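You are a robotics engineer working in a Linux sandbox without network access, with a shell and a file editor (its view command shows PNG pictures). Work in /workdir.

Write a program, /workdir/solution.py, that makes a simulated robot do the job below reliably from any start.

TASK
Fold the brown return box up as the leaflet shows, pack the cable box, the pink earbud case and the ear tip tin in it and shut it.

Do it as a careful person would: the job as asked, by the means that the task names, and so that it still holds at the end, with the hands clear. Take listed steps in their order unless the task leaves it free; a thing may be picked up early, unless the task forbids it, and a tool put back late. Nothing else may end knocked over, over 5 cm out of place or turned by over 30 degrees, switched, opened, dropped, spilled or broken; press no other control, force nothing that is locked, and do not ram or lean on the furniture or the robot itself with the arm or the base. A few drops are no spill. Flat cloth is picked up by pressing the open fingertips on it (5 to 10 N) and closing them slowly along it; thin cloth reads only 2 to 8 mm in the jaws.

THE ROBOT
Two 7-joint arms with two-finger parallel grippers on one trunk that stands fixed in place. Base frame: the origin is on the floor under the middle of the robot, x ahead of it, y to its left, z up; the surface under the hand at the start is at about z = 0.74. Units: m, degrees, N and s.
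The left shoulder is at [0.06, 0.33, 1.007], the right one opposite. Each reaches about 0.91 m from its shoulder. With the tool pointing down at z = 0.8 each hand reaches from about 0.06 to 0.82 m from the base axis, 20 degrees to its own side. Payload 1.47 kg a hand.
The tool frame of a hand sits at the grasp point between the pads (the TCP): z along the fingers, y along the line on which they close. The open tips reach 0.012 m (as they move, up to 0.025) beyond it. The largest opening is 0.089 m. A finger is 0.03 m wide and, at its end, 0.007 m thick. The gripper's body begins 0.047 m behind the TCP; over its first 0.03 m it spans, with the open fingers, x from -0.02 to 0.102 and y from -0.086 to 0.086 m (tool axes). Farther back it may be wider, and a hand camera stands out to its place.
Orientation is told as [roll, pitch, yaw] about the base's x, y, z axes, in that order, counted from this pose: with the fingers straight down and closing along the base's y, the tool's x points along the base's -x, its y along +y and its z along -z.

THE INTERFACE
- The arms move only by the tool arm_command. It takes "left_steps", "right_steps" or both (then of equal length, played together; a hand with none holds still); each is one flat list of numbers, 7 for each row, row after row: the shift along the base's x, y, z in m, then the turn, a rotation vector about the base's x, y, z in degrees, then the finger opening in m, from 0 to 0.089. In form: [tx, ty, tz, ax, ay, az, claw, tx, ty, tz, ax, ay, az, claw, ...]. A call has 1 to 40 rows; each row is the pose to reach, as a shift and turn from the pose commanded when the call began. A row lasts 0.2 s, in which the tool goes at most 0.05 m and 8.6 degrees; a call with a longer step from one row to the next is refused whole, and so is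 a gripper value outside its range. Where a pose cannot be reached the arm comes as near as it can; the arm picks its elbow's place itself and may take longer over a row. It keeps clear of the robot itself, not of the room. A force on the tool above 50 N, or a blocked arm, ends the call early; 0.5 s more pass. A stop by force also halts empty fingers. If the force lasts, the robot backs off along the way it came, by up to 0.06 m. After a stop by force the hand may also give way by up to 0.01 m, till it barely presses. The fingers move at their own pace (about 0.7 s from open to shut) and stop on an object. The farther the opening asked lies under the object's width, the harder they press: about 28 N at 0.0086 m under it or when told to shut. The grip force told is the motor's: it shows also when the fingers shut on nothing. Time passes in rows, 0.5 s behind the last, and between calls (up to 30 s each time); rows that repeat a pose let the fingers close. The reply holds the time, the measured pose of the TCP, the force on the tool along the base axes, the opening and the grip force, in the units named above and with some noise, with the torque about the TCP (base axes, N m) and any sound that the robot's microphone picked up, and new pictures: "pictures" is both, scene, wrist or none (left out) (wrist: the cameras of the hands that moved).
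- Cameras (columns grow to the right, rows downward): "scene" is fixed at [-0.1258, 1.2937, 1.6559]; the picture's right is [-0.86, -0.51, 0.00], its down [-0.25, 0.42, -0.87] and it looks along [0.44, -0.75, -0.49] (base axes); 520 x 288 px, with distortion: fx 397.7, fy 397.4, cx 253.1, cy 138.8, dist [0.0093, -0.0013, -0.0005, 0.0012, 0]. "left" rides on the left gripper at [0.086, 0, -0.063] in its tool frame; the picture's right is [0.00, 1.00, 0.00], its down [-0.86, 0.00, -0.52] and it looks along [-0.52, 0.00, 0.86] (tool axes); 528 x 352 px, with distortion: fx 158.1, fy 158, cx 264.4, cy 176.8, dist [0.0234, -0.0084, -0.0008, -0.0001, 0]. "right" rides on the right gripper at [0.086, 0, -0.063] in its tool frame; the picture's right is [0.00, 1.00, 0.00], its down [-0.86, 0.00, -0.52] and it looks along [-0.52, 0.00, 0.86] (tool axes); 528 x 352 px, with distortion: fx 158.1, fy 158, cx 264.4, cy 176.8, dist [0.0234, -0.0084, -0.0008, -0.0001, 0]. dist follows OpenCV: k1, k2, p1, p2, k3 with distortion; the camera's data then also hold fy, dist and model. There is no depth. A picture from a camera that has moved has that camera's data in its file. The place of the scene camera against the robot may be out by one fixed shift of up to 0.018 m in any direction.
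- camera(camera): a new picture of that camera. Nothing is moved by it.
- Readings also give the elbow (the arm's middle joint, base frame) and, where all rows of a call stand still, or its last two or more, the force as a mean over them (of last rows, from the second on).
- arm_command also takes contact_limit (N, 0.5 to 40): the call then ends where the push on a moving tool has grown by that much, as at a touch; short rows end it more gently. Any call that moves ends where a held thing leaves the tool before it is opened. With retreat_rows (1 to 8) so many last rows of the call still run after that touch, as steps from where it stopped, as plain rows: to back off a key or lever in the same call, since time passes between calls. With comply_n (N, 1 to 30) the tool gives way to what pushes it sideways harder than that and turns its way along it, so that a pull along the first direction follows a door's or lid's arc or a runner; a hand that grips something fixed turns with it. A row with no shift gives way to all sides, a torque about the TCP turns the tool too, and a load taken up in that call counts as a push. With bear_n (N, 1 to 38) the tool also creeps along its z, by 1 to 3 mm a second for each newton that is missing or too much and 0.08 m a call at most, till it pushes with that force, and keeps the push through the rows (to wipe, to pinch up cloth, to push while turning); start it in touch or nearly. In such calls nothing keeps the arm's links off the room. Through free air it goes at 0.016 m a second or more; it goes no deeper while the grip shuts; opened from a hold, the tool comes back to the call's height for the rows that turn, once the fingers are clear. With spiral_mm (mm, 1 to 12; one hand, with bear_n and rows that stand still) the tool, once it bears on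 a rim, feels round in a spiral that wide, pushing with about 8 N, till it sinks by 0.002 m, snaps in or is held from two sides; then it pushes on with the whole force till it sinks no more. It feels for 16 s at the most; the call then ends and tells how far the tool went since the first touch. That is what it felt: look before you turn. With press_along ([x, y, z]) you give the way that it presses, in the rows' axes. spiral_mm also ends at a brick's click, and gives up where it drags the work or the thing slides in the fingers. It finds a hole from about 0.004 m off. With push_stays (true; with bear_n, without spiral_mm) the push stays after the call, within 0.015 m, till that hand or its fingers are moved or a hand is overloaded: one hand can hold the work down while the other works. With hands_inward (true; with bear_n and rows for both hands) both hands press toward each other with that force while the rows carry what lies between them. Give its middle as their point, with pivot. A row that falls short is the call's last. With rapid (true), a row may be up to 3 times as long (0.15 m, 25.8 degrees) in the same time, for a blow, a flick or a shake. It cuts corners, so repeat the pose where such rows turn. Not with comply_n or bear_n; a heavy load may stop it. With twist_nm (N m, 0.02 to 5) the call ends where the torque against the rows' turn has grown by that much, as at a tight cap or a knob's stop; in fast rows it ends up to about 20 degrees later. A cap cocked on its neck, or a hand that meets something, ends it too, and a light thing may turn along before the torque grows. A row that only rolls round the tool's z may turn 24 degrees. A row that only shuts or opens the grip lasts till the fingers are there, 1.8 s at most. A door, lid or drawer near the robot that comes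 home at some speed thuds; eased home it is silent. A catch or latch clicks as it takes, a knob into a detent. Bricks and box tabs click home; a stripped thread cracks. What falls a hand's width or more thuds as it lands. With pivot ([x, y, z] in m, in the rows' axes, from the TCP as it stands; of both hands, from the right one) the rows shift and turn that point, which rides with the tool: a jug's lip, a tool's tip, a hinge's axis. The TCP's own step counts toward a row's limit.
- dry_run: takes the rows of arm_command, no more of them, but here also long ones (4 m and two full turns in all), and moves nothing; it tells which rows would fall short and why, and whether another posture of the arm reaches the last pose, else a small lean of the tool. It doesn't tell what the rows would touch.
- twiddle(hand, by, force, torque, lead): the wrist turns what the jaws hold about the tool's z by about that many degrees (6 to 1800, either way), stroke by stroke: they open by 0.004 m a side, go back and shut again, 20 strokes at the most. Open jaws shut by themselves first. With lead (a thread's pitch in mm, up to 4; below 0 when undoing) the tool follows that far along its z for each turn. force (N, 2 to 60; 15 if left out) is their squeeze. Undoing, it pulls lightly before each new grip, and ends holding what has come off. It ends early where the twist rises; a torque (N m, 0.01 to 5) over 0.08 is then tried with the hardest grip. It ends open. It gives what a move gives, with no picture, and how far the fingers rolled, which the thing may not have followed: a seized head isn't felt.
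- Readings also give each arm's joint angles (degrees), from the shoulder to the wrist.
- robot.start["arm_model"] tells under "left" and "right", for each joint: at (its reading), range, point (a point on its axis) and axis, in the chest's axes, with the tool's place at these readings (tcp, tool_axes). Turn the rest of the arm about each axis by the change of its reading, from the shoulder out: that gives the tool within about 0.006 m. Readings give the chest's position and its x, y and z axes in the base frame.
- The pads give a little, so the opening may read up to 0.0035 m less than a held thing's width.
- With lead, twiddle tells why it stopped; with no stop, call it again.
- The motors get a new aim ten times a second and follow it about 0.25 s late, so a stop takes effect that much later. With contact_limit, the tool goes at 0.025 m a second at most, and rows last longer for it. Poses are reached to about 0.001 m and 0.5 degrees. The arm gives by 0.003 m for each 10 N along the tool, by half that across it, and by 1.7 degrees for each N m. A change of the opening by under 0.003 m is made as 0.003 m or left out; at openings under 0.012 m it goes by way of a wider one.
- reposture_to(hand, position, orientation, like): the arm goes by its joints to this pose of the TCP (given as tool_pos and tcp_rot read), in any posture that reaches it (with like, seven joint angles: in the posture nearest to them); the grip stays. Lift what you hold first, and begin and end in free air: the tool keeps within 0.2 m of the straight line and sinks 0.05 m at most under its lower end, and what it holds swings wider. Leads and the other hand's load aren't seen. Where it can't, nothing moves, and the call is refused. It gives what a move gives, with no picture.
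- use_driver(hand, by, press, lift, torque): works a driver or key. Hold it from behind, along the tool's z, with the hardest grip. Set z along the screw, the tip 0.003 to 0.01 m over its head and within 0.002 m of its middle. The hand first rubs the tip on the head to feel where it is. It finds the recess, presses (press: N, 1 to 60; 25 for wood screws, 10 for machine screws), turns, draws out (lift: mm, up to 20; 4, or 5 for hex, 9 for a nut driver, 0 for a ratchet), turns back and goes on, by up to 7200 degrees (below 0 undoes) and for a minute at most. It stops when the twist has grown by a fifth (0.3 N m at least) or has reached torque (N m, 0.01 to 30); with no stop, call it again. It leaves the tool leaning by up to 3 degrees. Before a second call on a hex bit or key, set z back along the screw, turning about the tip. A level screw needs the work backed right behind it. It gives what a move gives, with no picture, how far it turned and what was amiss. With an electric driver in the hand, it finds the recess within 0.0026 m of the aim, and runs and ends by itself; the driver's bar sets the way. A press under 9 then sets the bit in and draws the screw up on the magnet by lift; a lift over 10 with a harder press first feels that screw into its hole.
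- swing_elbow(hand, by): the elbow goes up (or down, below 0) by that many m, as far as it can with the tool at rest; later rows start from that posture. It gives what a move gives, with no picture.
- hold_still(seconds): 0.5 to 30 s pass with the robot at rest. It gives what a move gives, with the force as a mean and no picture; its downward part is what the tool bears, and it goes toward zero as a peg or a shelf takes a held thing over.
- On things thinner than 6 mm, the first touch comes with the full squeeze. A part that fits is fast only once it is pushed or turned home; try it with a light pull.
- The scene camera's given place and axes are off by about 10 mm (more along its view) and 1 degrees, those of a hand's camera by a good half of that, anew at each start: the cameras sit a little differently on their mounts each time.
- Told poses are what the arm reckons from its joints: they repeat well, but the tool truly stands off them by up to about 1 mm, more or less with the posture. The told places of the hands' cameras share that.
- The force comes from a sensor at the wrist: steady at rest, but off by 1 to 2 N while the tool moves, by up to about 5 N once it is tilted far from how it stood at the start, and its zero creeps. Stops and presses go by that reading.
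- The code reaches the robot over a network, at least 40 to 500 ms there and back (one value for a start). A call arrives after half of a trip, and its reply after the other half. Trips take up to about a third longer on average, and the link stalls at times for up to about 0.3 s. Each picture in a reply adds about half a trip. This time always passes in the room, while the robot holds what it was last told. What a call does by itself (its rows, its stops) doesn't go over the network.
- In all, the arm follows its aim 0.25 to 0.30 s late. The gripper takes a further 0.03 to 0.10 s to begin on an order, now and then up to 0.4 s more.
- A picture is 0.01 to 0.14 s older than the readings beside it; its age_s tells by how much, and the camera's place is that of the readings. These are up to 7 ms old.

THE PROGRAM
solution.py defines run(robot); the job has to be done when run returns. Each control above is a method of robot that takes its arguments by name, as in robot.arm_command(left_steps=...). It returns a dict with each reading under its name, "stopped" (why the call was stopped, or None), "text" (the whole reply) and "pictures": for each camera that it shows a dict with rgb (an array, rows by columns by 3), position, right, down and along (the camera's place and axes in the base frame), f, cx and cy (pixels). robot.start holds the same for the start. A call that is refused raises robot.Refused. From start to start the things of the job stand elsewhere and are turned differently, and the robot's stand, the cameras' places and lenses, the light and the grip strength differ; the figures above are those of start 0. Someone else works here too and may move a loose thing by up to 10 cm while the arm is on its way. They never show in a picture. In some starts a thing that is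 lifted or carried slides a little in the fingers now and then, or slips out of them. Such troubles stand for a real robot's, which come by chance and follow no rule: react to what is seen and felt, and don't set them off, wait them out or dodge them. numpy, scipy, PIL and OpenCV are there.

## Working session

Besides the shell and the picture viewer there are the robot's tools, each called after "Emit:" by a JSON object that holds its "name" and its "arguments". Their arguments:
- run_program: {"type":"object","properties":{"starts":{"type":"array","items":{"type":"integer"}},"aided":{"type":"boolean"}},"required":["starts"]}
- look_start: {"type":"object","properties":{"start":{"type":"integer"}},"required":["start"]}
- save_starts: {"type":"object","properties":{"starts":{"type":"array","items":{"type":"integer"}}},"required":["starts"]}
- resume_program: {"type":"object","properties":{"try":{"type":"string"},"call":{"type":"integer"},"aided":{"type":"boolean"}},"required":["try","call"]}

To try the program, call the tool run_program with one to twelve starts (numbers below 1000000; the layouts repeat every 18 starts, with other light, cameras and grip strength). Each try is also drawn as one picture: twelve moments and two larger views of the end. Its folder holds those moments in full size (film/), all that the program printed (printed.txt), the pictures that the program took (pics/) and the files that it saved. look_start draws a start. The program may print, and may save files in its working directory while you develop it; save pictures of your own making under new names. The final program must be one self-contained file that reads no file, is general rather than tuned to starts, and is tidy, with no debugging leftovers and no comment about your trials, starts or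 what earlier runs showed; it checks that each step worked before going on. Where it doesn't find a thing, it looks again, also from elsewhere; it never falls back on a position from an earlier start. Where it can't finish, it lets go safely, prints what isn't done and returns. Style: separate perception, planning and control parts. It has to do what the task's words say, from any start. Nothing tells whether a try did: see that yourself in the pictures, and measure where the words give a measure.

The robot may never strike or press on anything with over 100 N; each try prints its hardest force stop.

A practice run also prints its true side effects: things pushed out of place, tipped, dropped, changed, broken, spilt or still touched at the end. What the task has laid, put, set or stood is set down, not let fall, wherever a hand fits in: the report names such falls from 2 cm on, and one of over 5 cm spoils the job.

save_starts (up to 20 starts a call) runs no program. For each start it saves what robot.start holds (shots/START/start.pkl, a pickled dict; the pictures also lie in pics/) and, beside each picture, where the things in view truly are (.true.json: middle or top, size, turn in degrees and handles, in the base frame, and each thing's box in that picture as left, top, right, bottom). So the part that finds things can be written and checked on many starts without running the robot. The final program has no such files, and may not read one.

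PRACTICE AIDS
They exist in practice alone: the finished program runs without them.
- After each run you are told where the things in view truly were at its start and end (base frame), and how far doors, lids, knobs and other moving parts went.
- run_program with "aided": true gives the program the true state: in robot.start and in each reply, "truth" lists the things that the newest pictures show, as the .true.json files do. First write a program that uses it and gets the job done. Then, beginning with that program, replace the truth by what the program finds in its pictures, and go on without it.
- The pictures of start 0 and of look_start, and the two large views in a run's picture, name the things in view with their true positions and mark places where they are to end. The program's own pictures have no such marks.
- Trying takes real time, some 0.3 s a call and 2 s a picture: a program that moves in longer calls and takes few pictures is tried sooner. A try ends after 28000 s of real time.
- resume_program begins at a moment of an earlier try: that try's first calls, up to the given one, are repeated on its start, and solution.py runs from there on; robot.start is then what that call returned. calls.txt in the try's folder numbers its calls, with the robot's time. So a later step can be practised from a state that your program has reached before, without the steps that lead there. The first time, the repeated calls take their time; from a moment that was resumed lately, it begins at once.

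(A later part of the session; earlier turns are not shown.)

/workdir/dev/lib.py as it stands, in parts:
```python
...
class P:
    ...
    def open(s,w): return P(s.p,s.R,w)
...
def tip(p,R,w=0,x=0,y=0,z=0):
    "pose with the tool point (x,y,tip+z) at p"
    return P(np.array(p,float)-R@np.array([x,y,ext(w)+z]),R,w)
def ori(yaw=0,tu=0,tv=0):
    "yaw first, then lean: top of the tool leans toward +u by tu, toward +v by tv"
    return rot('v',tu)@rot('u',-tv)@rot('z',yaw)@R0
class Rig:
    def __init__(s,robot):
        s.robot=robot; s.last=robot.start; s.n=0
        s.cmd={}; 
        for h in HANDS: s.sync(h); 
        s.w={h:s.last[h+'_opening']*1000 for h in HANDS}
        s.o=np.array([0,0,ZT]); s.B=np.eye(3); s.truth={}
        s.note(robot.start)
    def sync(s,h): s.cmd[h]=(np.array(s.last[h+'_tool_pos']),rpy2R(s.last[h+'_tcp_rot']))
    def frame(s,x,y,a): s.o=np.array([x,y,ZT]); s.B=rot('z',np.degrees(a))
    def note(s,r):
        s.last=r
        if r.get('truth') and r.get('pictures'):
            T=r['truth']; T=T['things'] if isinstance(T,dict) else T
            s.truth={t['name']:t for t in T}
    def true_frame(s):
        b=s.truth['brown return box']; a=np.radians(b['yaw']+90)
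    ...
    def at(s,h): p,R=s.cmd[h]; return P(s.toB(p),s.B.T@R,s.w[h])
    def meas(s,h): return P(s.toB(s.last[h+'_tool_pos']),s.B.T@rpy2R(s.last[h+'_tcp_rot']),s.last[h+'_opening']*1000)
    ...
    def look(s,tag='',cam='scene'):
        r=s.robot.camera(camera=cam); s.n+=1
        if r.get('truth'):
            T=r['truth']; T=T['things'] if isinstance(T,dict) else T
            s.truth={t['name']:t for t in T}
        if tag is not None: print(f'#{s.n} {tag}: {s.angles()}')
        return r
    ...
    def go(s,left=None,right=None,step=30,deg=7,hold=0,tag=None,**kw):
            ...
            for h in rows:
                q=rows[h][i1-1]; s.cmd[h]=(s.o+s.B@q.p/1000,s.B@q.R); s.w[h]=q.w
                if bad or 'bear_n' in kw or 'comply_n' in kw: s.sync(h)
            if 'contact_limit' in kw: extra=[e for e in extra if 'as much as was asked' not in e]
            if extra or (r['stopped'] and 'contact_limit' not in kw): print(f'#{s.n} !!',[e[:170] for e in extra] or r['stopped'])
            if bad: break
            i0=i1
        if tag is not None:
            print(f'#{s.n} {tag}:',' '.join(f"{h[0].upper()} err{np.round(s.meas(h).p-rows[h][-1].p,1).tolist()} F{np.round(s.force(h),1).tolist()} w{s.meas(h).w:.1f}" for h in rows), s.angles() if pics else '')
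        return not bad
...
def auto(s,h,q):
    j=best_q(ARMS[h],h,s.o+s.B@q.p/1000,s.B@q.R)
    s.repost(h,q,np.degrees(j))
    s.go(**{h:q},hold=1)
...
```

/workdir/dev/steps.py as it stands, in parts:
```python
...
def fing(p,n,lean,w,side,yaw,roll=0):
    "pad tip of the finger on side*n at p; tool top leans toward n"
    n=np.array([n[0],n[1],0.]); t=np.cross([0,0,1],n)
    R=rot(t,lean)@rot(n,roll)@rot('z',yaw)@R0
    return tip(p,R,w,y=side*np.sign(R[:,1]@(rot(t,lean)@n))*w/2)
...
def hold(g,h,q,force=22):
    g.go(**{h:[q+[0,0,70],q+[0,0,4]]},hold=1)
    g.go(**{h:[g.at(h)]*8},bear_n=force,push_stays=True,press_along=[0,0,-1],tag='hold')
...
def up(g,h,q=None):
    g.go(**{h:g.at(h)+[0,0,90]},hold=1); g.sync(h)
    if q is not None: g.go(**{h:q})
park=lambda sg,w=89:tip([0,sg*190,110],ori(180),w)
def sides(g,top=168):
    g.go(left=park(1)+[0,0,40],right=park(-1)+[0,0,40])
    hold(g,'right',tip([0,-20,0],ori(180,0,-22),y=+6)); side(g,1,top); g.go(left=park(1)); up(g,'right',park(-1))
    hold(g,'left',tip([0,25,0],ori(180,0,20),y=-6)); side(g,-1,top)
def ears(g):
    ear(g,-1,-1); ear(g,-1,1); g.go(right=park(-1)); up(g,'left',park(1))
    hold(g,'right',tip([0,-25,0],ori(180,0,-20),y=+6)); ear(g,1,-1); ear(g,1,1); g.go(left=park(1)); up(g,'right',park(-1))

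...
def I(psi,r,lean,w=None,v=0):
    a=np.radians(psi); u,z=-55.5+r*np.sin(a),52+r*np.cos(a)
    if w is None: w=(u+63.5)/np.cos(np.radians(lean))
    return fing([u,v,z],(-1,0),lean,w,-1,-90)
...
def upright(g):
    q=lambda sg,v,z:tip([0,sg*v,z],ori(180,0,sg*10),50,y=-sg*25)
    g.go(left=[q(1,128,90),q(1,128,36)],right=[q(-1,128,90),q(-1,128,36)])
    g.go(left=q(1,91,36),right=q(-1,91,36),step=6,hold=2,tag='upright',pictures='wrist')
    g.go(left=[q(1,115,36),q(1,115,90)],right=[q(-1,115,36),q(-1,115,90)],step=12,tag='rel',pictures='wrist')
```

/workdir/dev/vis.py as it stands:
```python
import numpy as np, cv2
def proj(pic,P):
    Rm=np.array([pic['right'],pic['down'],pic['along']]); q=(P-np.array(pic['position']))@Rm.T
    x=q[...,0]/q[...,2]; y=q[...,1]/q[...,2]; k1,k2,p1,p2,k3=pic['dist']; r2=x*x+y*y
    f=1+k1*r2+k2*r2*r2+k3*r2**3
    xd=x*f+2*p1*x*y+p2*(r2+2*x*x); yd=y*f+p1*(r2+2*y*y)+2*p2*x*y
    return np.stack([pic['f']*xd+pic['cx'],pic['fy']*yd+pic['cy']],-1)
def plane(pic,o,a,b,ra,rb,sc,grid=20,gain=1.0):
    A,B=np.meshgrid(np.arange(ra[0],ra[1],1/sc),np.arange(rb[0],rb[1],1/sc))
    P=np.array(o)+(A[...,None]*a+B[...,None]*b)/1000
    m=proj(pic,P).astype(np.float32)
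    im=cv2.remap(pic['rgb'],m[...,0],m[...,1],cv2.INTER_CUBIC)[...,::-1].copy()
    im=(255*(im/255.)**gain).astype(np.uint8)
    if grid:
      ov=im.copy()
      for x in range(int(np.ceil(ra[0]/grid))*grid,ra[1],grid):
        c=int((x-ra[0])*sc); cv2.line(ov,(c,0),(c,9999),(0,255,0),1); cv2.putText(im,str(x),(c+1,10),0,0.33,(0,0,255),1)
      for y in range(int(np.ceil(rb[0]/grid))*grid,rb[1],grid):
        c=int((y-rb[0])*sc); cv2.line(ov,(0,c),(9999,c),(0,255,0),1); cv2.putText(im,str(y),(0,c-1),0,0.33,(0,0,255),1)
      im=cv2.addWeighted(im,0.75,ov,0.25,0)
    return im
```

View /workdir/v/leaf.png

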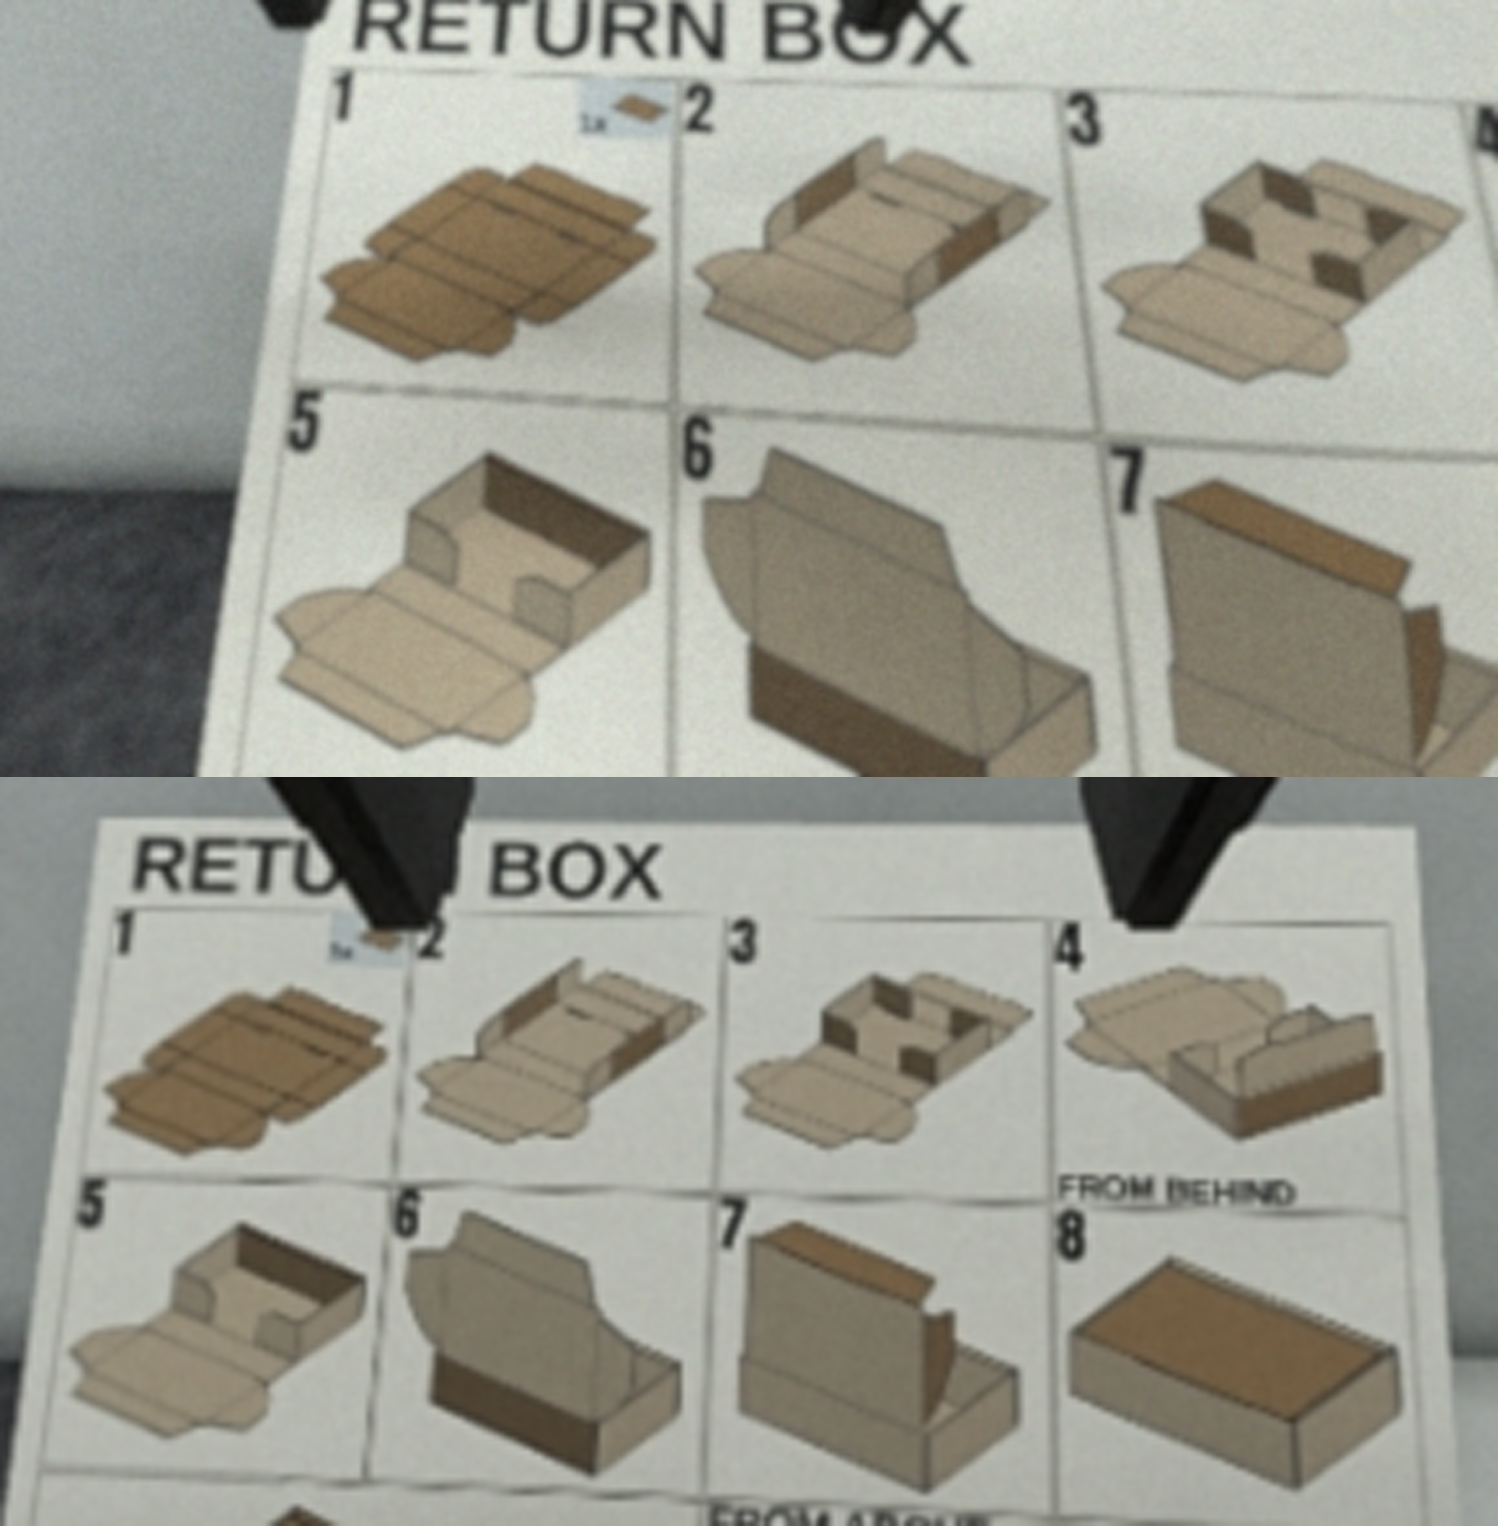

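```bash
cd /workdir; cat > solution.py <<'EOF'
import sys; sys.path.insert(0,'/workdir/dev')
from steps import *
def run(robot):
    g=Rig(robot); g.frame(*g.true_frame())
    g.auto('left',park(1)+[0,0,100]); g.auto('right',park(-1)+[0,0,100])
    sides(g); ears(g); upright(g)
    g.go(left=park(1),right=park(-1),tag='done',pictures='wrist')
    g.frame(*g.true_frame())
    g.go(left=tip([40,120,150],ori(90,20,0),0),right=tip([-120,-120,150],ori(-90),89))
    hold(g,'left',tip([22,0,0],ori(90,20,0),y=6),28)
    h='right'; L=103.3; n=(-1,0); n3=np.array([-1.,0,0]); H=np.array([-61.5,0,0])
    pad=lambda r,a,l,z=0,w=89: fing(H+n3*r*np.cos(np.radians(a))+[0,0,z+r*np.sin(np.radians(a))],n,l,w,1,-90)
    g.go(right=[pad(L+6,0,2.5,70),pad(L+6,0,2.5,3)],hold=1)
    g.go(right=pad(L+6,0,2.5,-2.5),step=0.6,contact_limit=1.5)
    z0=(g.meas(h).p-pad(L+6,0,2.5).p)[2]-0.5
    g.go(right=[pad(L+2,0,2.5,z0),pad(L-5.5,0,2.5,z0)],step=1.5,hold=2,tag=f'in z0={z0:.1f}')
    for a in (3,6,9,12,16,20,25):
        g.go(right=pad(L-5.5-a*0.05,a,2.5+a*.6,z0),step=3,hold=1,tag=f'arc{a}',pictures='wrist')
    g.go(right=[pad(L-6,18,18,z0),pad(L+4,12,22,z0),pad(L+12,0,38,7)],step=6,hold=2,tag='off',pictures='wrist')
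EOF
sed -i 's/tag=f.arc.,pictures=.wrist.); snap/tag=f"arc",pictures="wrist"); snap/' dev/steps.py; python3 dev/lay.py >/dev/null
```

```text
(no output)
```

Emit:
{"name": "run_program", "arguments": {"starts": [12], "aided": true}}

```text
start 12: the program ran to its end; ended at 198 s after 84 calls; force stops 0; side effects: none; picture: runs/019_start12/film.png
truly, at the start (base frame, m): brown return box middle [0.469, -0.068, 0.741], turned -62.0 degrees; cable box middle [0.553, -0.308, 0.749], turned -105.0 degrees; brown return box inside top [0.471, -0.067, 0.743], turned -62.0 degrees; pink earbud case middle [0.41, 0.196, 0.751], turned 74.0 degrees; ear tip tin middle [0.385, -0.311, 0.748], turned -47.0 degrees; brown return box left side middle [0.415, 0.035, 0.741], turned to 0.0 degrees (shut 90.0, open 0.0); brown return box left front ear middle [0.337, -0.006, 0.741], turned to -0.0 degrees (shut 90.0, open 0.0); brown return box left back ear middle [0.491, 0.076, 0.741], turned to 0.0 degrees (shut 90.0, open 0.0); brown return box right front ear middle [0.446, -0.212, 0.741], turned to -0.0 degrees (shut 90.0, open 0.0); brown return box inner wall middle [0.343, -0.135, 0.741], turned to -0.0 degrees (shut 90.0, open 0.0); brown return box wall top middle [0.367, -0.122, 0.741], turned to -0.0 degrees (shut 90.0, open 0.0); brown return box front wall middle [0.392, -0.108, 0.741], turned to -0.0 degrees (shut 90.0, open 0.0); brown return box right side middle [0.524, -0.171, 0.741], turned to 0.0 degrees (shut 90.0, open 0.0); brown return box back wall middle [0.546, -0.027, 0.741], turned to -0.0 degrees (shut 90.0, open 0.0); brown return box left lid wing middle [0.571, 0.105, 0.741], turned to 0.0 degrees (shut 90.0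, open 0.0); brown return box lid middle [0.618, 0.011, 0.741], turned to -0.0 degrees (shut 90.0, open 0.0)
truly, at the end (base frame, m): brown return box middle [0.48, -0.063, 0.742], turned -62.0 degrees; cable box middle [0.553, -0.308, 0.749], turned -105.0 degrees; brown return box inside top [0.481, -0.062, 0.743], turned -62.0 degrees; pink earbud case middle [0.41, 0.196, 0.751], turned 74.0 degrees; ear tip tin middle [0.385, -0.311, 0.748], turned -47.0 degrees; brown return box inner wall middle [0.353, -0.13, 0.742], turned to -0.0 degrees (shut 90.0, open 0.0); brown return box wall top middle [0.378, -0.117, 0.742], turned to -0.0 degrees (shut 90.0, open 0.0); brown return box left side middle [0.437, 0.018, 0.767], turned to 88.6 degrees (shut 90.0, open 0.0); brown return box front wall middle [0.403, -0.104, 0.742], turned to 0.0 degrees (shut 90.0, open 0.0); brown return box left back ear middle [0.5, 0.02, 0.767], turned to 91.8 degrees (shut 90.0, open 0.0); brown return box right front ear middle [0.458, -0.146, 0.768], turned to 90.4 degrees (shut 90.0, open 0.0); brown return box left front ear middle [0.4, -0.034, 0.767], turned to 91.7 degrees (shut 90.0, open 0.0); brown return box back wall middle [0.556, -0.023, 0.742], turned to -0.0 degrees (shut 90.0, open 0.0); brown return box left lid wing middle [0.582, 0.11, 0.742], turned to 0.0 degrees (shut 90.0, open 0.0); brown return box right side middle [0.523, -0.145, 0.767], turned to 87.4 degrees (shut 90.0, open 0.0); brown return box right back ear middle [0.561, -0.093, 0.768], turned to 90.5 degrees (shut 90.0, open 0.0)
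truly, parts that move: brown return box left side turns from 90 (shut) to 0 (open) degrees: 0 at the start, 0 to 158.4 on the way, 88.6 at the end; brown return box left front ear turns from 90 (shut) to 0 (open) degrees: -0 at the start, -69.4 to 172 on the way, 91.7 at the end; brown return box left back ear turns from 90 (shut) to 0 (open) degrees: 0 at the start, -69.3 to 172 on the way, 91.8 at the end; brown return box right front ear turns from 90 (shut) to 0 (open) degrees: -0 at the start, -55.6 to 170.2 on the way, 90.4 at the end; brown return box inner wall turns from 90 (shut) to 0 (open) degrees: -0 at the start, -0 to -0 on the way, -0 at the end; brown return box wall top turns from 90 (shut) to 0 (open) degrees: -0 at the start, -0 to -0 on the way, -0 at the end; brown return box front wall turns from 90 (shut) to 0 (open) degrees: -0 at the start, -0 to -0 on the way, 0 at the end; brown return box right side turns from 90 (shut) to 0 (open) degrees: 0 at the start, 0 to 154.8 on the way, 87.4 at the end
.4] F[-1.5, -2.2, -0.3] w10.9 LS=81 RS=70 LF=172 RF=90 LB=-32 RB=91 | box [3, -3, 1] yaw 0 tilt 0
#58 rel: L err[-0.7, 0.1, 0.8] F[-0.1, -0.0, -0.3] w58.5 LS=81 RS=70 LF=92 RF=90 LB=-32 RB=91 | box [3, -2, 1] yaw 0 tilt 0
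#60 ear80: L err[-0.4, 0.5, 0.2] F[0.9, -0.5, -0.1] w0.0 LS=82 RS=70 LF=92 RF=90 LB=84 RB=91 | box [3, -2, 1] yaw 0 tilt 0
#61 ear130: L err[-0.6, 0.1, 0.2] F[0.1, -0.9, -0.3] w47.9 LS=78 RS=70 LF=92 RF=90 LB=150 RB=91 | box [4, -2, 1] yaw 0 tilt 0
#62 pinch: L err[-0.0, -0.5, -0.5] F[1.4, -3.5, -0.3] w12.9 LS=79 RS=70 LF=92 RF=90 LB=172 RB=91 | box [4, -2, 1] yaw 0 tilt 0
#63 rel: L err[-0.8, 0.0, 1.0] F[-0.0, -0.2, -0.3] w60.5 LS=70 RS=70 LF=92 RF=90 LB=92 RB=91 | box [4, -2, 1] yaw 0 tilt 0
#68 upright: L err[-0.2, 0.0, 0.2] F[-0.5, 1.3, -0.2] w50.0 R err[0.1, -0.4, 0.0] F[0.3, -2.1, -0.6] w50.3 LS=92 RS=92 LF=92 RF=90 LB=92 RB=91 | box [4, -1, 1] yaw 0 tilt 0
#69 rel: L err[-0.5, -0.0, 0.8] F[0.2, -0.3, -0.4] w49.6 R err[0.5, 0.3, -0.3] F[-0.1, -0.2, -1.0] w50.3 LS=89 RS=88 LF=92 RF=90 LB=92 RB=91 | box [4, -1, 2] yaw 0 tilt 0
#70 done: L err[-0.4, -0.2, 0.8] F[0.3, -0.1, -0.1] w88.7 R err[1.1, 0.5, 0.3] F[0.3, -0.1, -0.3] w88.7 LS=89 RS=88 LF=92 RF=90 LB=92 RB=91 | box [4, -1, 2] yaw 0 tilt 0
#72 !! ['left hand out of reach, approached as far as the arm can: row 1 (row 1: joint 6, 7 at its end (1 is at the shoulder); short by 0.011 m and 0.0 degrees)']
#73 hold: L err[0.4, 0.1, -47.9] F[0.3, -0.4, -0.3] w0.0 
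#76 in z0=-0.1: R err[-0.7, -0.7, 0.4] F[-2.0, 0.5, 3.1] w88.7 
#77 arc3: R err[0.1, -0.4, -0.1] F[0.2, 0.1, -0.1] w88.7 LS=89 RS=87 LF=92 RF=90 LB=92 RB=90 | box [8, 0, 2] yaw 0 tilt 0
#78 arc6: R err[-0.3, -0.6, -0.6] F[0.3, 0.2, -0.4] w88.7 LS=89 RS=87 LF=92 RF=90 LB=92 RB=90 | box [8, 0, 2] yaw 0 tilt 0
#79 arc9: R err[0.1, -0.4, -0.0] F[0.5, 0.3, -0.5] w88.7 LS=89 RS=87 LF=92 RF=90 LB=92 RB=90 | box [8, 0, 2] yaw 0 tilt 0
#80 arc12: R err[-0.2, -0.5, 0.1] F[0.3, 0.3, -0.3] w88.7 LS=89 RS=87 LF=92 RF=90 LB=92 RB=90 | box [8, 0, 2] yaw 0 tilt 0
#81 arc16: R err[0.4, -0.7, -0.5] F[0.3, 0.5, -0.7] w88.7 LS=89 RS=87 LF=92 RF=90 LB=92 RB=90 | box [8, 0, 2] yaw 0 tilt 0
#82 arc20: R err[-0.5, -0.7, 0.6] F[0.6, 0.7, -0.9] w88.7 LS=89 RS=87 LF=92 RF=90 LB=92 RB=90 | box [8, 0, 2] yaw 0 tilt 0
#83 arc25: R err[0.0, -0.1, -0.2] F[0.4, 0.7, -1.1] w88.7 LS=89 RS=87 LF=92 RF=90 LB=92 RB=90 | box [8, 0, 2] yaw 0 tilt 0
#84 off: R err[-0.1, -0.5, 0.3] F[1.5, 1.1, -2.1] w88.7 LS=89 RS=87 LF=92 RF=90 LB=92 RB=90 | box [8, 0, 2] yaw 0 tilt 0
```

View /workdir/v/f.png

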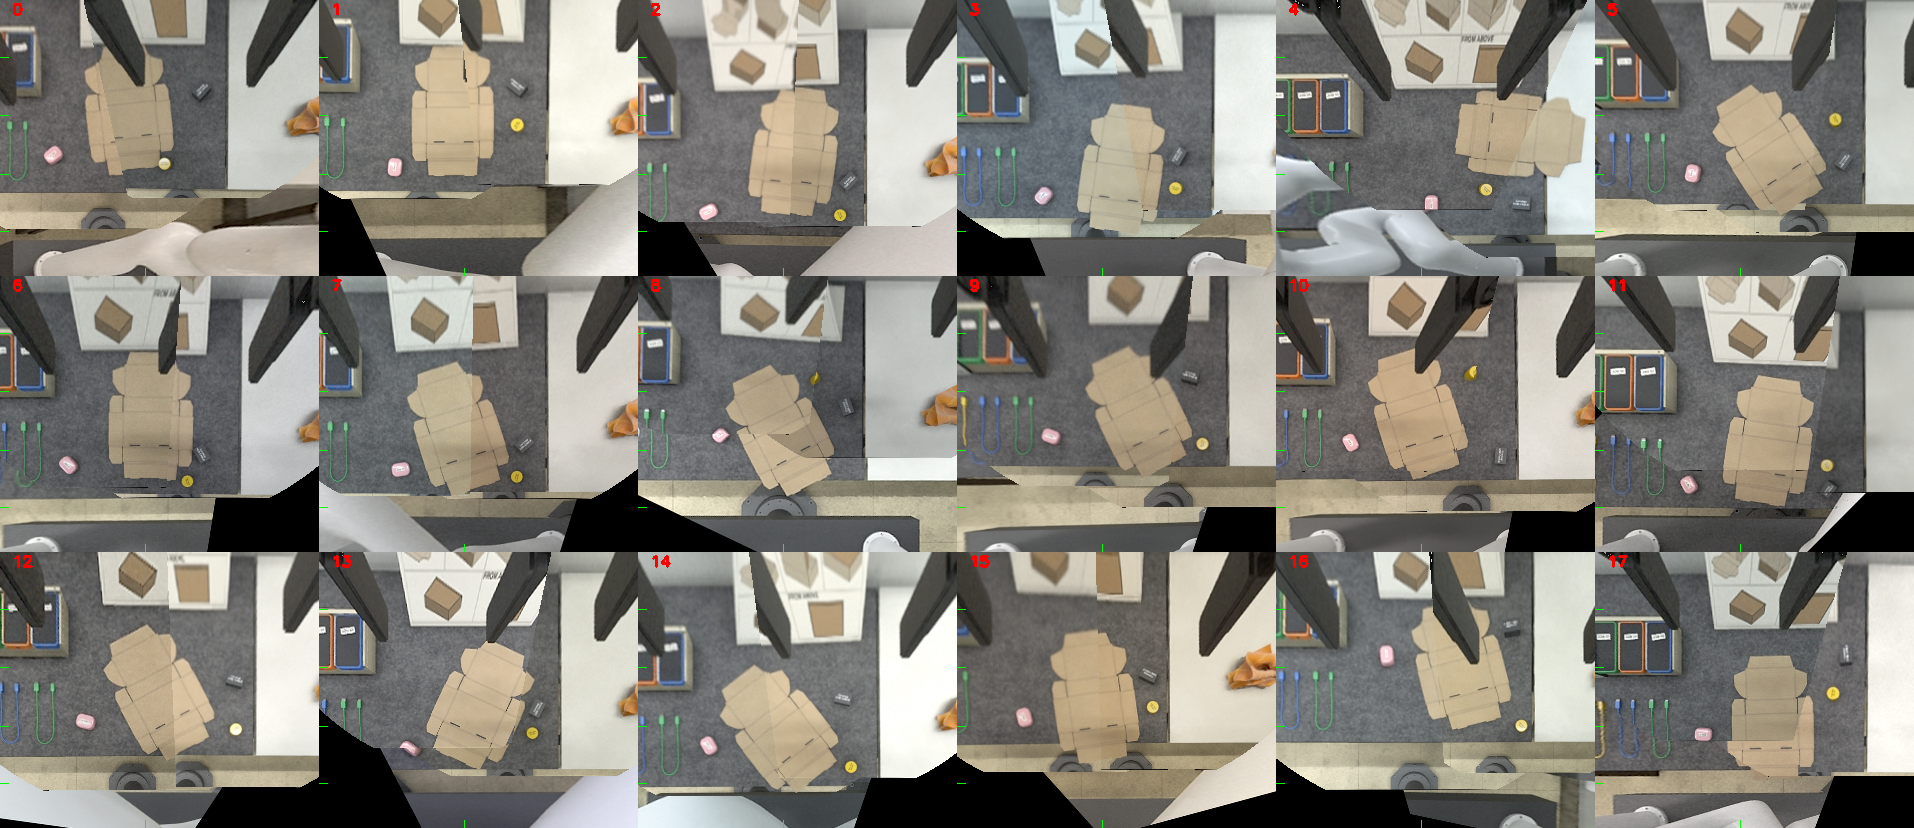

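```bash
cd /workdir; head -5 runs/019_start12/printed.txt | cut -c1-200; sed -n 68,74p runs/019_start12/calls.txt | cut -c1-200; python3 dev/reach.py
```

```text
#2 repost left [23.8, -14.3, 11.2, 132.4, 3.0, 61.7, 61.1]
#5 repost right [15.8, 7.5, -5.3, 108.9, 0.5, 63.9, -17.5]
#9 hold: R err[0.1, -0.1, -3.0] F[-10.1, -0.2, 21.3] w0.0 
#12 in z0=0.2: L err[0.7, 5.0, -0.5] F[-1.7, 10.0, 5.3] w89.1 
#13 arc: L err[1.5, 5.2, -0.9] F[0.3, 11.0, 3.9] w89.1 LS=36 | box [1, 0, 1] yaw 0 tilt 0
68 165.8 s arm_command
69 167.9 s arm_command
70 169.5 s arm_command
71 173.4 s arm_command
72 174.2 s arm_command
73 176.5 s arm_command
74 179.2 s arm_command
[[-175.0, 175.0], [-116.0, 118.0], [-175.0, 175.0], [-3.0, 181.0], [-175.0, 175.0], [-95.0, 178.0], [-175.0, 175.0]]
[[0.06, 0.33, 1.007], [0.06, 0.33, 1.007], [0.06, 0.33, 1.3], [0.113, 0.33, 1.3], [0.035, 0.33, 1.642], [0.035, 0.33, 1.642], [-0.041, 0.33, 1.739]]
hold      l |  38  -28   32   57  143  -36   13 -122 |  48  -27   38   55  132  -36   20 -127 |  44  -25   47   53  118  -37   28 -131
side38    l |  32   19    6    1  149   76   36  131 |  41  -68   67   72  140  -58   28 -134 |  36  -61   73   73  126  -55   36 -139
earF      l |  12   90  -50  -99  169  -75   26 -116 |  22   20   -2    5  159   65   25  145 |  34  -70   51   74  147  -56   28 -131
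earB      l |  39  -21   27   48  130  -25   30 -136 |  39  -20   36   46  117  -30   37 -136 |  37  -17   46   46  100  -34   46 -138
hold      l |  40   27   15   14  141   47   16   -4 |  49   24   21   11  132   38   20   -1 |  63   22   29    8  118   32   27    1
side38    l |  32   18    6    2  149   76   36  -49 |  43   15   14    1  138   70   39  -45 |  56   12   23    1  125   63   42  -39
earF      l |  12   24  -11    9  169   73   23  -36 |  22   21   -2    4  159   65   25  -35 |  34   17    8    2  147   57   28  -32
earB      l |  50   23   18    5  131   12   28   18 |  62   22   25    3  119   11   33   16 |  79   21   35    1  102   11   41   14
holdF     l |  73   28   33   10  108    8   57  -57 |  78   27   40    8   94    6   63  -60 |  66   26   52    6   72    6   73  -62
catchF    r |  34   37   11   20  147  -16   22  -19 |  41   35   16   16  140  -15   24  -27 |  51   33   21   11  130  -13   28  -35
under20   r |  29   41    4   28  152  -53   26   28 |  33   37    8   22  148  -57   24   22 |  39   36   13   15  142  -57   22   13
under30   r |  30   46    6   29  151  -68   35   47 |  33   40    9   25  148  -75   32   42 |  39   36   13   19  142  -79   28   36
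under40   r |  31   51   11   33  150  -76   47   60 |  33   42   12   30  148  -84   44   57 |  38   40   15   21  143  -92   39   53
over      r |  35   35   -2   21  146  -33   29   -6 |  42   33    4   16  139  -35   28  -11 |  52   32   12   11  129  -34   28  -19
pinch     r |  43   34   12   16  138   -7   31  -35 |  52   32   18   13  129   -7   34  -40 |  64   30   26    9  117   -7   38  -46
back20    l |  81   27   37    8   87    7   74  -59 |  69   26   49    6   67    6   82  -61 | none                                  
back20    l |  39    4   43   39   87  -14   75 -136 |  37    7   55   39   66  -19   84 -138 | none                                  
back20    l |  81   28   37    6   87    7   74   30 |  70   27   48    4   67    7   82   28 | none                                  
back45    l |  36   25   71    7   33   15  116  -59 | none                                   | none                                  
back45    l |  34   17   73   35   34   -7  115 -141 | none                                   | none                                  
back45    l |  36   25   71    6   33   16  116   31 | none                                   | none                                  
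front45   r |  33   38    4   30  148  -82   43   49 |  38   37    8   21  143  -89   40   46 |  46   33   14   16  135  -95   36   42
front45   r |  38   63   30   24  135   97  -57  -23 |  42   56   30   22  132   91  -53  -28 |  46   49   33   19  125   87  -49  -35
front60   r |  33   49   12   29  148  -92   63   65 |  37   42   14   26  144 -100   59   63 |  43   39   18   18  138 -109   54   61
front60   r |  42  -43  -56  132  129  133  -29  -34 |  45  -49  -59  130  129  123  -22  -28 |  50  108   50  -37  131   85  -32   -3
```

```bash
cd /workdir; python3 - <<'EOF'
import re
s=open('dev/lib.py').read()
s=s.replace("""    def note(s,r):
        s.last=r
""","""    def note(s,r):
        s.last=r
        if not hasattr(s.robot,'snap'):
            with open('log.jsonl','a') as f: f.write(json.dumps({'n':s.n,**{k:np.asarray(v).tolist() for k,v in r.items() if k.startswith(('left','right','time'))}})+'\\n')
""")
s=s.replace("""w{s.meas(h).w:.1f}" for h in rows)""","""w{s.meas(h).w:.1f}"+(f" J{np.round(s.last[h+'_joint angles']).astype(int).tolist()}" if s.J else '') for h in rows)""")
s=s.replace("class Rig:\n","class Rig:\n    J=False\n")
open('dev/lib.py','w').write(s)
EOF
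cat > solution.py <<'EOF'
import sys; sys.path.insert(0,'/workdir/dev')
from steps import *
def run(robot):
    g=Rig(robot); g.J=True; g.frame(*g.true_frame())
    print(g.last['left_joint angles'],g.last['right_joint angles'])
    g.auto('left',tip([40,120,150],ori(90,20,0),0))
    g.go(right=tip([-120,-120,150],ori(-90),89),tag='r')
    hold(g,'left',tip([22,0,0],ori(90,20,0),y=6),28)
    h='right'; L=103.3; n=(-1,0); n3=np.array([-1.,0,0]); H=np.array([-61.5,0,0])
    pad=lambda r,a,l,z=0,w=89: fing(H+n3*r*np.cos(np.radians(a))+[0,0,z+r*np.sin(np.radians(a))],n,l,w,1,-90)
    g.go(right=[pad(L+6,0,2.5,70),pad(L+6,0,2.5,3)],hold=1)
    g.go(right=pad(L+6,0,2.5,-2.5),step=0.6,contact_limit=1.5)
    z0=(g.meas(h).p-pad(L+6,0,2.5).p)[2]-0.5
    g.go(right=[pad(L+2,0,2.5,z0),pad(L-5.5,0,2.5,z0)],step=1.5,hold=2,tag=f'in z0={z0:.1f}'); g.J=False
    for a in (3,6,9,12,16,20,25):
        g.go(right=pad(L-5.5-a*0.05,a,2.5+a*.6,z0),step=3,hold=1,tag=f'arc{a}',pictures='wrist')
    g.go(right=[pad(L-6,18,18,z0),pad(L+4,12,22,z0),pad(L+12,0,38,7)],step=6,hold=2,tag='off',pictures='wrist')
EOF
```

```text
(no output)
```

Emit:
{"name": "resume_program", "arguments": {"try": "019_start12", "call": 70, "aided": true}}

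```text
start 12: the program ran to its end; ended at 205 s after 17 calls; force stops 0; side effects: return box is still touched; picture: runs/020_start12/film.png
truly, at the start (base frame, m): brown return box middle [0.469, -0.068, 0.741], turned -62.0 degrees; cable box middle [0.553, -0.308, 0.749], turned -105.0 degrees; brown return box inside top [0.471, -0.067, 0.743], turned -62.0 degrees; pink earbud case middle [0.41, 0.196, 0.751], turned 74.0 degrees; ear tip tin middle [0.385, -0.311, 0.748], turned -47.0 degrees; brown return box left side middle [0.415, 0.035, 0.741], turned to 0.0 degrees (shut 90.0, open 0.0); brown return box left front ear middle [0.337, -0.006, 0.741], turned to -0.0 degrees (shut 90.0, open 0.0); brown return box left back ear middle [0.491, 0.076, 0.741], turned to 0.0 degrees (shut 90.0, open 0.0); brown return box right front ear middle [0.446, -0.212, 0.741], turned to -0.0 degrees (shut 90.0, open 0.0); brown return box inner wall middle [0.343, -0.135, 0.741], turned to -0.0 degrees (shut 90.0, open 0.0); brown return box wall top middle [0.367, -0.122, 0.741], turned to -0.0 degrees (shut 90.0, open 0.0); brown return box front wall middle [0.392, -0.108, 0.741], turned to -0.0 degrees (shut 90.0, open 0.0); brown return box right side middle [0.524, -0.171, 0.741], turned to 0.0 degrees (shut 90.0, open 0.0); brown return box back wall middle [0.546, -0.027, 0.741], turned to -0.0 degrees (shut 90.0, open 0.0); brown return box left lid wing middle [0.571, 0.105, 0.741], turned to 0.0 degrees (shut 90.0, open 0.0); brown return box lid middle [0.618, 0.011, 0.741], turned to -0.0 degrees (shut 90.0, open 0.0)
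truly, at the end (base frame, m): brown return box middle [0.476, -0.068, 0.741], turned -63.0 degrees; cable box middle [0.553, -0.308, 0.749], turned -105.0 degrees; brown return box inside top [0.478, -0.067, 0.743], turned -63.0 degrees; pink earbud case middle [0.41, 0.196, 0.751], turned 74.0 degrees; ear tip tin middle [0.385, -0.311, 0.748], turned -47.0 degrees; brown return box inner wall middle [0.349, -0.134, 0.742], turned to 0.2 degrees (shut 90.0, open 0.0); brown return box wall top middle [0.374, -0.121, 0.742], turned to 0.1 degrees (shut 90.0, open 0.0); brown return box back wall middle [0.553, -0.028, 0.741], turned to 0.2 degrees (shut 90.0, open 0.0); brown return box right back ear middle [0.557, -0.099, 0.768], turned to 90.5 degrees (shut 90.0, open 0.0); brown return box front wall middle [0.399, -0.108, 0.742], turned to 0.1 degrees (shut 90.0, open 0.0); brown return box left back ear middle [0.498, 0.015, 0.767], turned to 91.9 degrees (shut 90.0, open 0.0); brown return box right side middle [0.519, -0.15, 0.767], turned to 87.5 degrees (shut 90.0, open 0.0); brown return box left front ear middle [0.396, -0.038, 0.767], turned to 91.8 degrees (shut 90.0, open 0.0); brown return box left side middle [0.434, 0.014, 0.767], turned to 88.7 degrees (shut 90.0, open 0.0); brown return box right front ear middle [0.454, -0.151, 0.768], turned to 90.5 degrees (shut 90.0, open 0.0); brown return box lid middle [0.626, 0.01, 0.742], turned to -0.0 degrees (shut 90.0, open 0.0)
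truly, parts that move: brown return box left side turns from 90 (shut) to 0 (open) degrees: 0 at the start, 0 to 158.4 on the way, 88.7 at the end; brown return box left front ear turns from 90 (shut) to 0 (open) degrees: -0 at the start, -69.4 to 172 on the way, 91.8 at the end; brown return box left back ear turns from 90 (shut) to 0 (open) degrees: 0 at the start, -69.3 to 172 on the way, 91.9 at the end; brown return box right front ear turns from 90 (shut) to 0 (open) degrees: -0 at the start, -55.6 to 170.2 on the way, 90.5 at the end; brown return box inner wall turns from 90 (shut) to 0 (open) degrees: -0 at the start, -0 to 10.3 on the way, 0.2 at the end; brown return box wall top turns from 90 (shut) to 0 (open) degrees: -0 at the start, -0 to 11.3 on the way, 0.1 at the end; brown return box front wall turns from 90 (shut) to 0 (open) degrees: -0 at the start, -0 to 11.6 on the way, 0.1 at the end; brown return box right side turns from 90 (shut) to 0 (open) degrees: 0 at the start, 0 to 154.8 on the way, 87.5 at the end
[-9.0, 32.6, 61.1, 110.4, 145.8, -57.2, -84.1] [12.0, 14.4, -1.4, 117.1, 0.7, 48.4, -18.1]
#2 repost left [19.5, 13.8, 7.7, 108.5, 15.5, 69.9, -42.0]
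#4 r: R err[-0.8, -0.6, -0.4] F[-0.1, -0.3, -0.1] w88.7 J[14, -13, 2, 142, 0, 51, -102] 
#6 hold: L err[0.3, -1.4, 0.8] F[-4.1, 12.3, 27.5] w0.0 J[27, 44, 10, 88, 13, 59, -35] 
#9 in z0=0.5: R err[-5.6, 0.3, -0.9] F[-10.1, -0.2, 4.9] w89.1 J[20, 8, 13, 151, -6, 19, -80] 
#10 arc3: R err[-5.3, -0.0, -3.0] F[-7.6, 0.1, -0.3] w89.1 LS=89 RS=88 LF=92 RF=90 LB=92 RB=91 FW=1 | box [1, -2, 1] yaw 0 tilt 0
#11 arc6: R err[-5.0, -0.2, -2.8] F[-7.1, -1.5, -0.3] w89.1 LS=89 RS=88 LF=92 RF=90 LB=92 RB=91 FW=2 WT=2 IW=2 | box [1, -2, 1] yaw 0 tilt 0
#12 arc9: R err[-4.9, 0.0, -2.2] F[-7.3, -1.8, -0.1] w89.1 LS=89 RS=88 LF=92 RF=90 LB=92 RB=91 FW=4 WT=4 IW=3 | box [1, -2, 1] yaw 0 tilt 0
#13 arc12: R err[-4.4, -0.0, -2.1] F[-6.2, -0.6, -0.3] w89.1 LS=89 RS=88 LF=92 RF=90 LB=92 RB=91 FW=5 WT=5 IW=5 | box [2, -3, 1] yaw 0 tilt 0
#14 arc16: R err[-4.2, -0.2, -1.8] F[-6.7, -0.3, 0.4] w89.1 LS=89 RS=88 LF=92 RF=90 LB=92 RB=91 FW=7 WT=7 IW=7 | box [2, -3, 1] yaw -1 tilt 0
#15 arc20: R err[-4.2, -0.1, -2.2] F[-6.0, -0.4, 0.1] w89.1 LS=89 RS=88 LF=92 RF=90 LB=92 RB=91 FW=9 WT=9 IW=8 | box [2, -3, 1] yaw -1 tilt 0
#16 arc25: R err[-3.8, -0.0, -1.8] F[-5.9, -0.9, 0.1] w89.1 LS=89 RS=88 LF=92 RF=90 LB=92 RB=90 FW=12 WT=11 IW=10 | box [2, -3, 1] yaw -1 tilt 0
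#17 !! ['stops so far: 1', "stopped in row 7 (right hand): the arm was blocked (arm near the robot's body); the commanded pose is now the measured one"]
#17 off: R err[17.8, 1.3, 6.0] F[0.5, 0.7, -1.5] w88.7 LS=89 RS=88 LF=92 RF=90 LB=92 RB=90 | box [2, -3, 1] yaw -1 tilt 0
```

```bash
cd /workdir; head -3 runs/020_start12/calls.txt; tail -19 runs/020_start12/calls.txt; ls runs/020_start12 runs/020_start12/pics | head -30
```

```text
1 4.9 s reposture_to
2 6.0 s hold_still
3 7.1 s arm_command
69 167.9 s arm_command
70 169.5 s arm_command
71 173.4 s reposture_to
72 174.6 s hold_still
73 176.2 s arm_command
74 179.4 s arm_command
75 181.9 s arm_command
76 184.2 s arm_command
77 187.4 s arm_command
78 189.0 s arm_command
79 191.7 s arm_command
80 193.1 s arm_command
81 194.7 s arm_command
82 196.2 s arm_command
83 197.7 s arm_command
84 199.2 s arm_command
85 200.8 s arm_command
86 202.5 s arm_command
87 205.3 s arm_command
runs/020_start12:
calls.txt
film
film.png
pics
printed.txt
solution.py

runs/020_start12/pics:
094_left.json
094_left.png
094_right.json
094_right.png
106_right.json
106_right.png
107_right.json
107_right.png
109_right.json
109_right.png
110_right.json
110_right.png
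111_right.json
111_right.png
112_right.json
112_right.png
113_right.json
113_right.png
114_right.json
114_right.png
```

```bash
cd /workdir; cat > solution.py <<'EOF'
import sys; sys.path.insert(0,'/workdir/dev')
from steps import *
def run(robot):
    g=Rig(robot); g.frame(0.4735,-0.0665,np.radians(28)); g.w['right']=89
    print(g.true_frame())
    n=(-1,0); n3=np.array([-1.,0,0]); H=np.array([-61.5,0,0]); z0=0.5
    pad=lambda r,a,l,w=89: fing(H+n3*r*np.cos(np.radians(a))+[0,0,z0+r*np.sin(np.radians(a))],n,l,w,1,-90)
    for r,a,l,w in ((96.5,35,15,89),(96.5,45,12,89),(96,55,10,89),(93,65,10,70),(89,75,10,50),(87,87,10,36)):
        g.go(right=pad(r,a,l,w),step=5,hold=1,tag=f'arc{a}',pictures='wrist')
    def O(psi,r,l,w):
        a=np.radians(psi); return fing([-55.5+r*np.sin(a),0,52+r*np.cos(a)],n,l,w,1,-90)
    for psi,r,l,w in ((20,35,10,30),(45,34,12,26),(70,33,14,22),(85,32,14,20),(85,32,14,0)):
        g.go(right=O(psi,r,l,w),step=5,hold=2,tag=f'O{psi} {w}',pictures='wrist')
    g.go(left=g.at('left')+[25,0,90],hold=1,tag='holder off',pictures='wrist'); g.sync('left')
    g.go(right=[I(80,34,3,0),I(80,34,3,20),I(80,34,3,50)],step=5,hold=2,tag='open',pictures='wrist')
    for psi,r,l in ((85,35,14),(100,36,16),(125,36,12),(150,36,6),(170,36,2)):
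        g.go(right=I(psi,r,l),step=4,hold=1,tag=f'{psi}',pictures='wrist')
    g.go(right=tip([-58,0,16],ori(-90),4),hold=3,tag='pinch',pictures='wrist')
    g.go(right=tip([-58,0,16],ori(-90),25),hold=3,tag='open',pictures='wrist')
    up(g,'right'); g.look('end')
EOF
```

```text
(no output)
```

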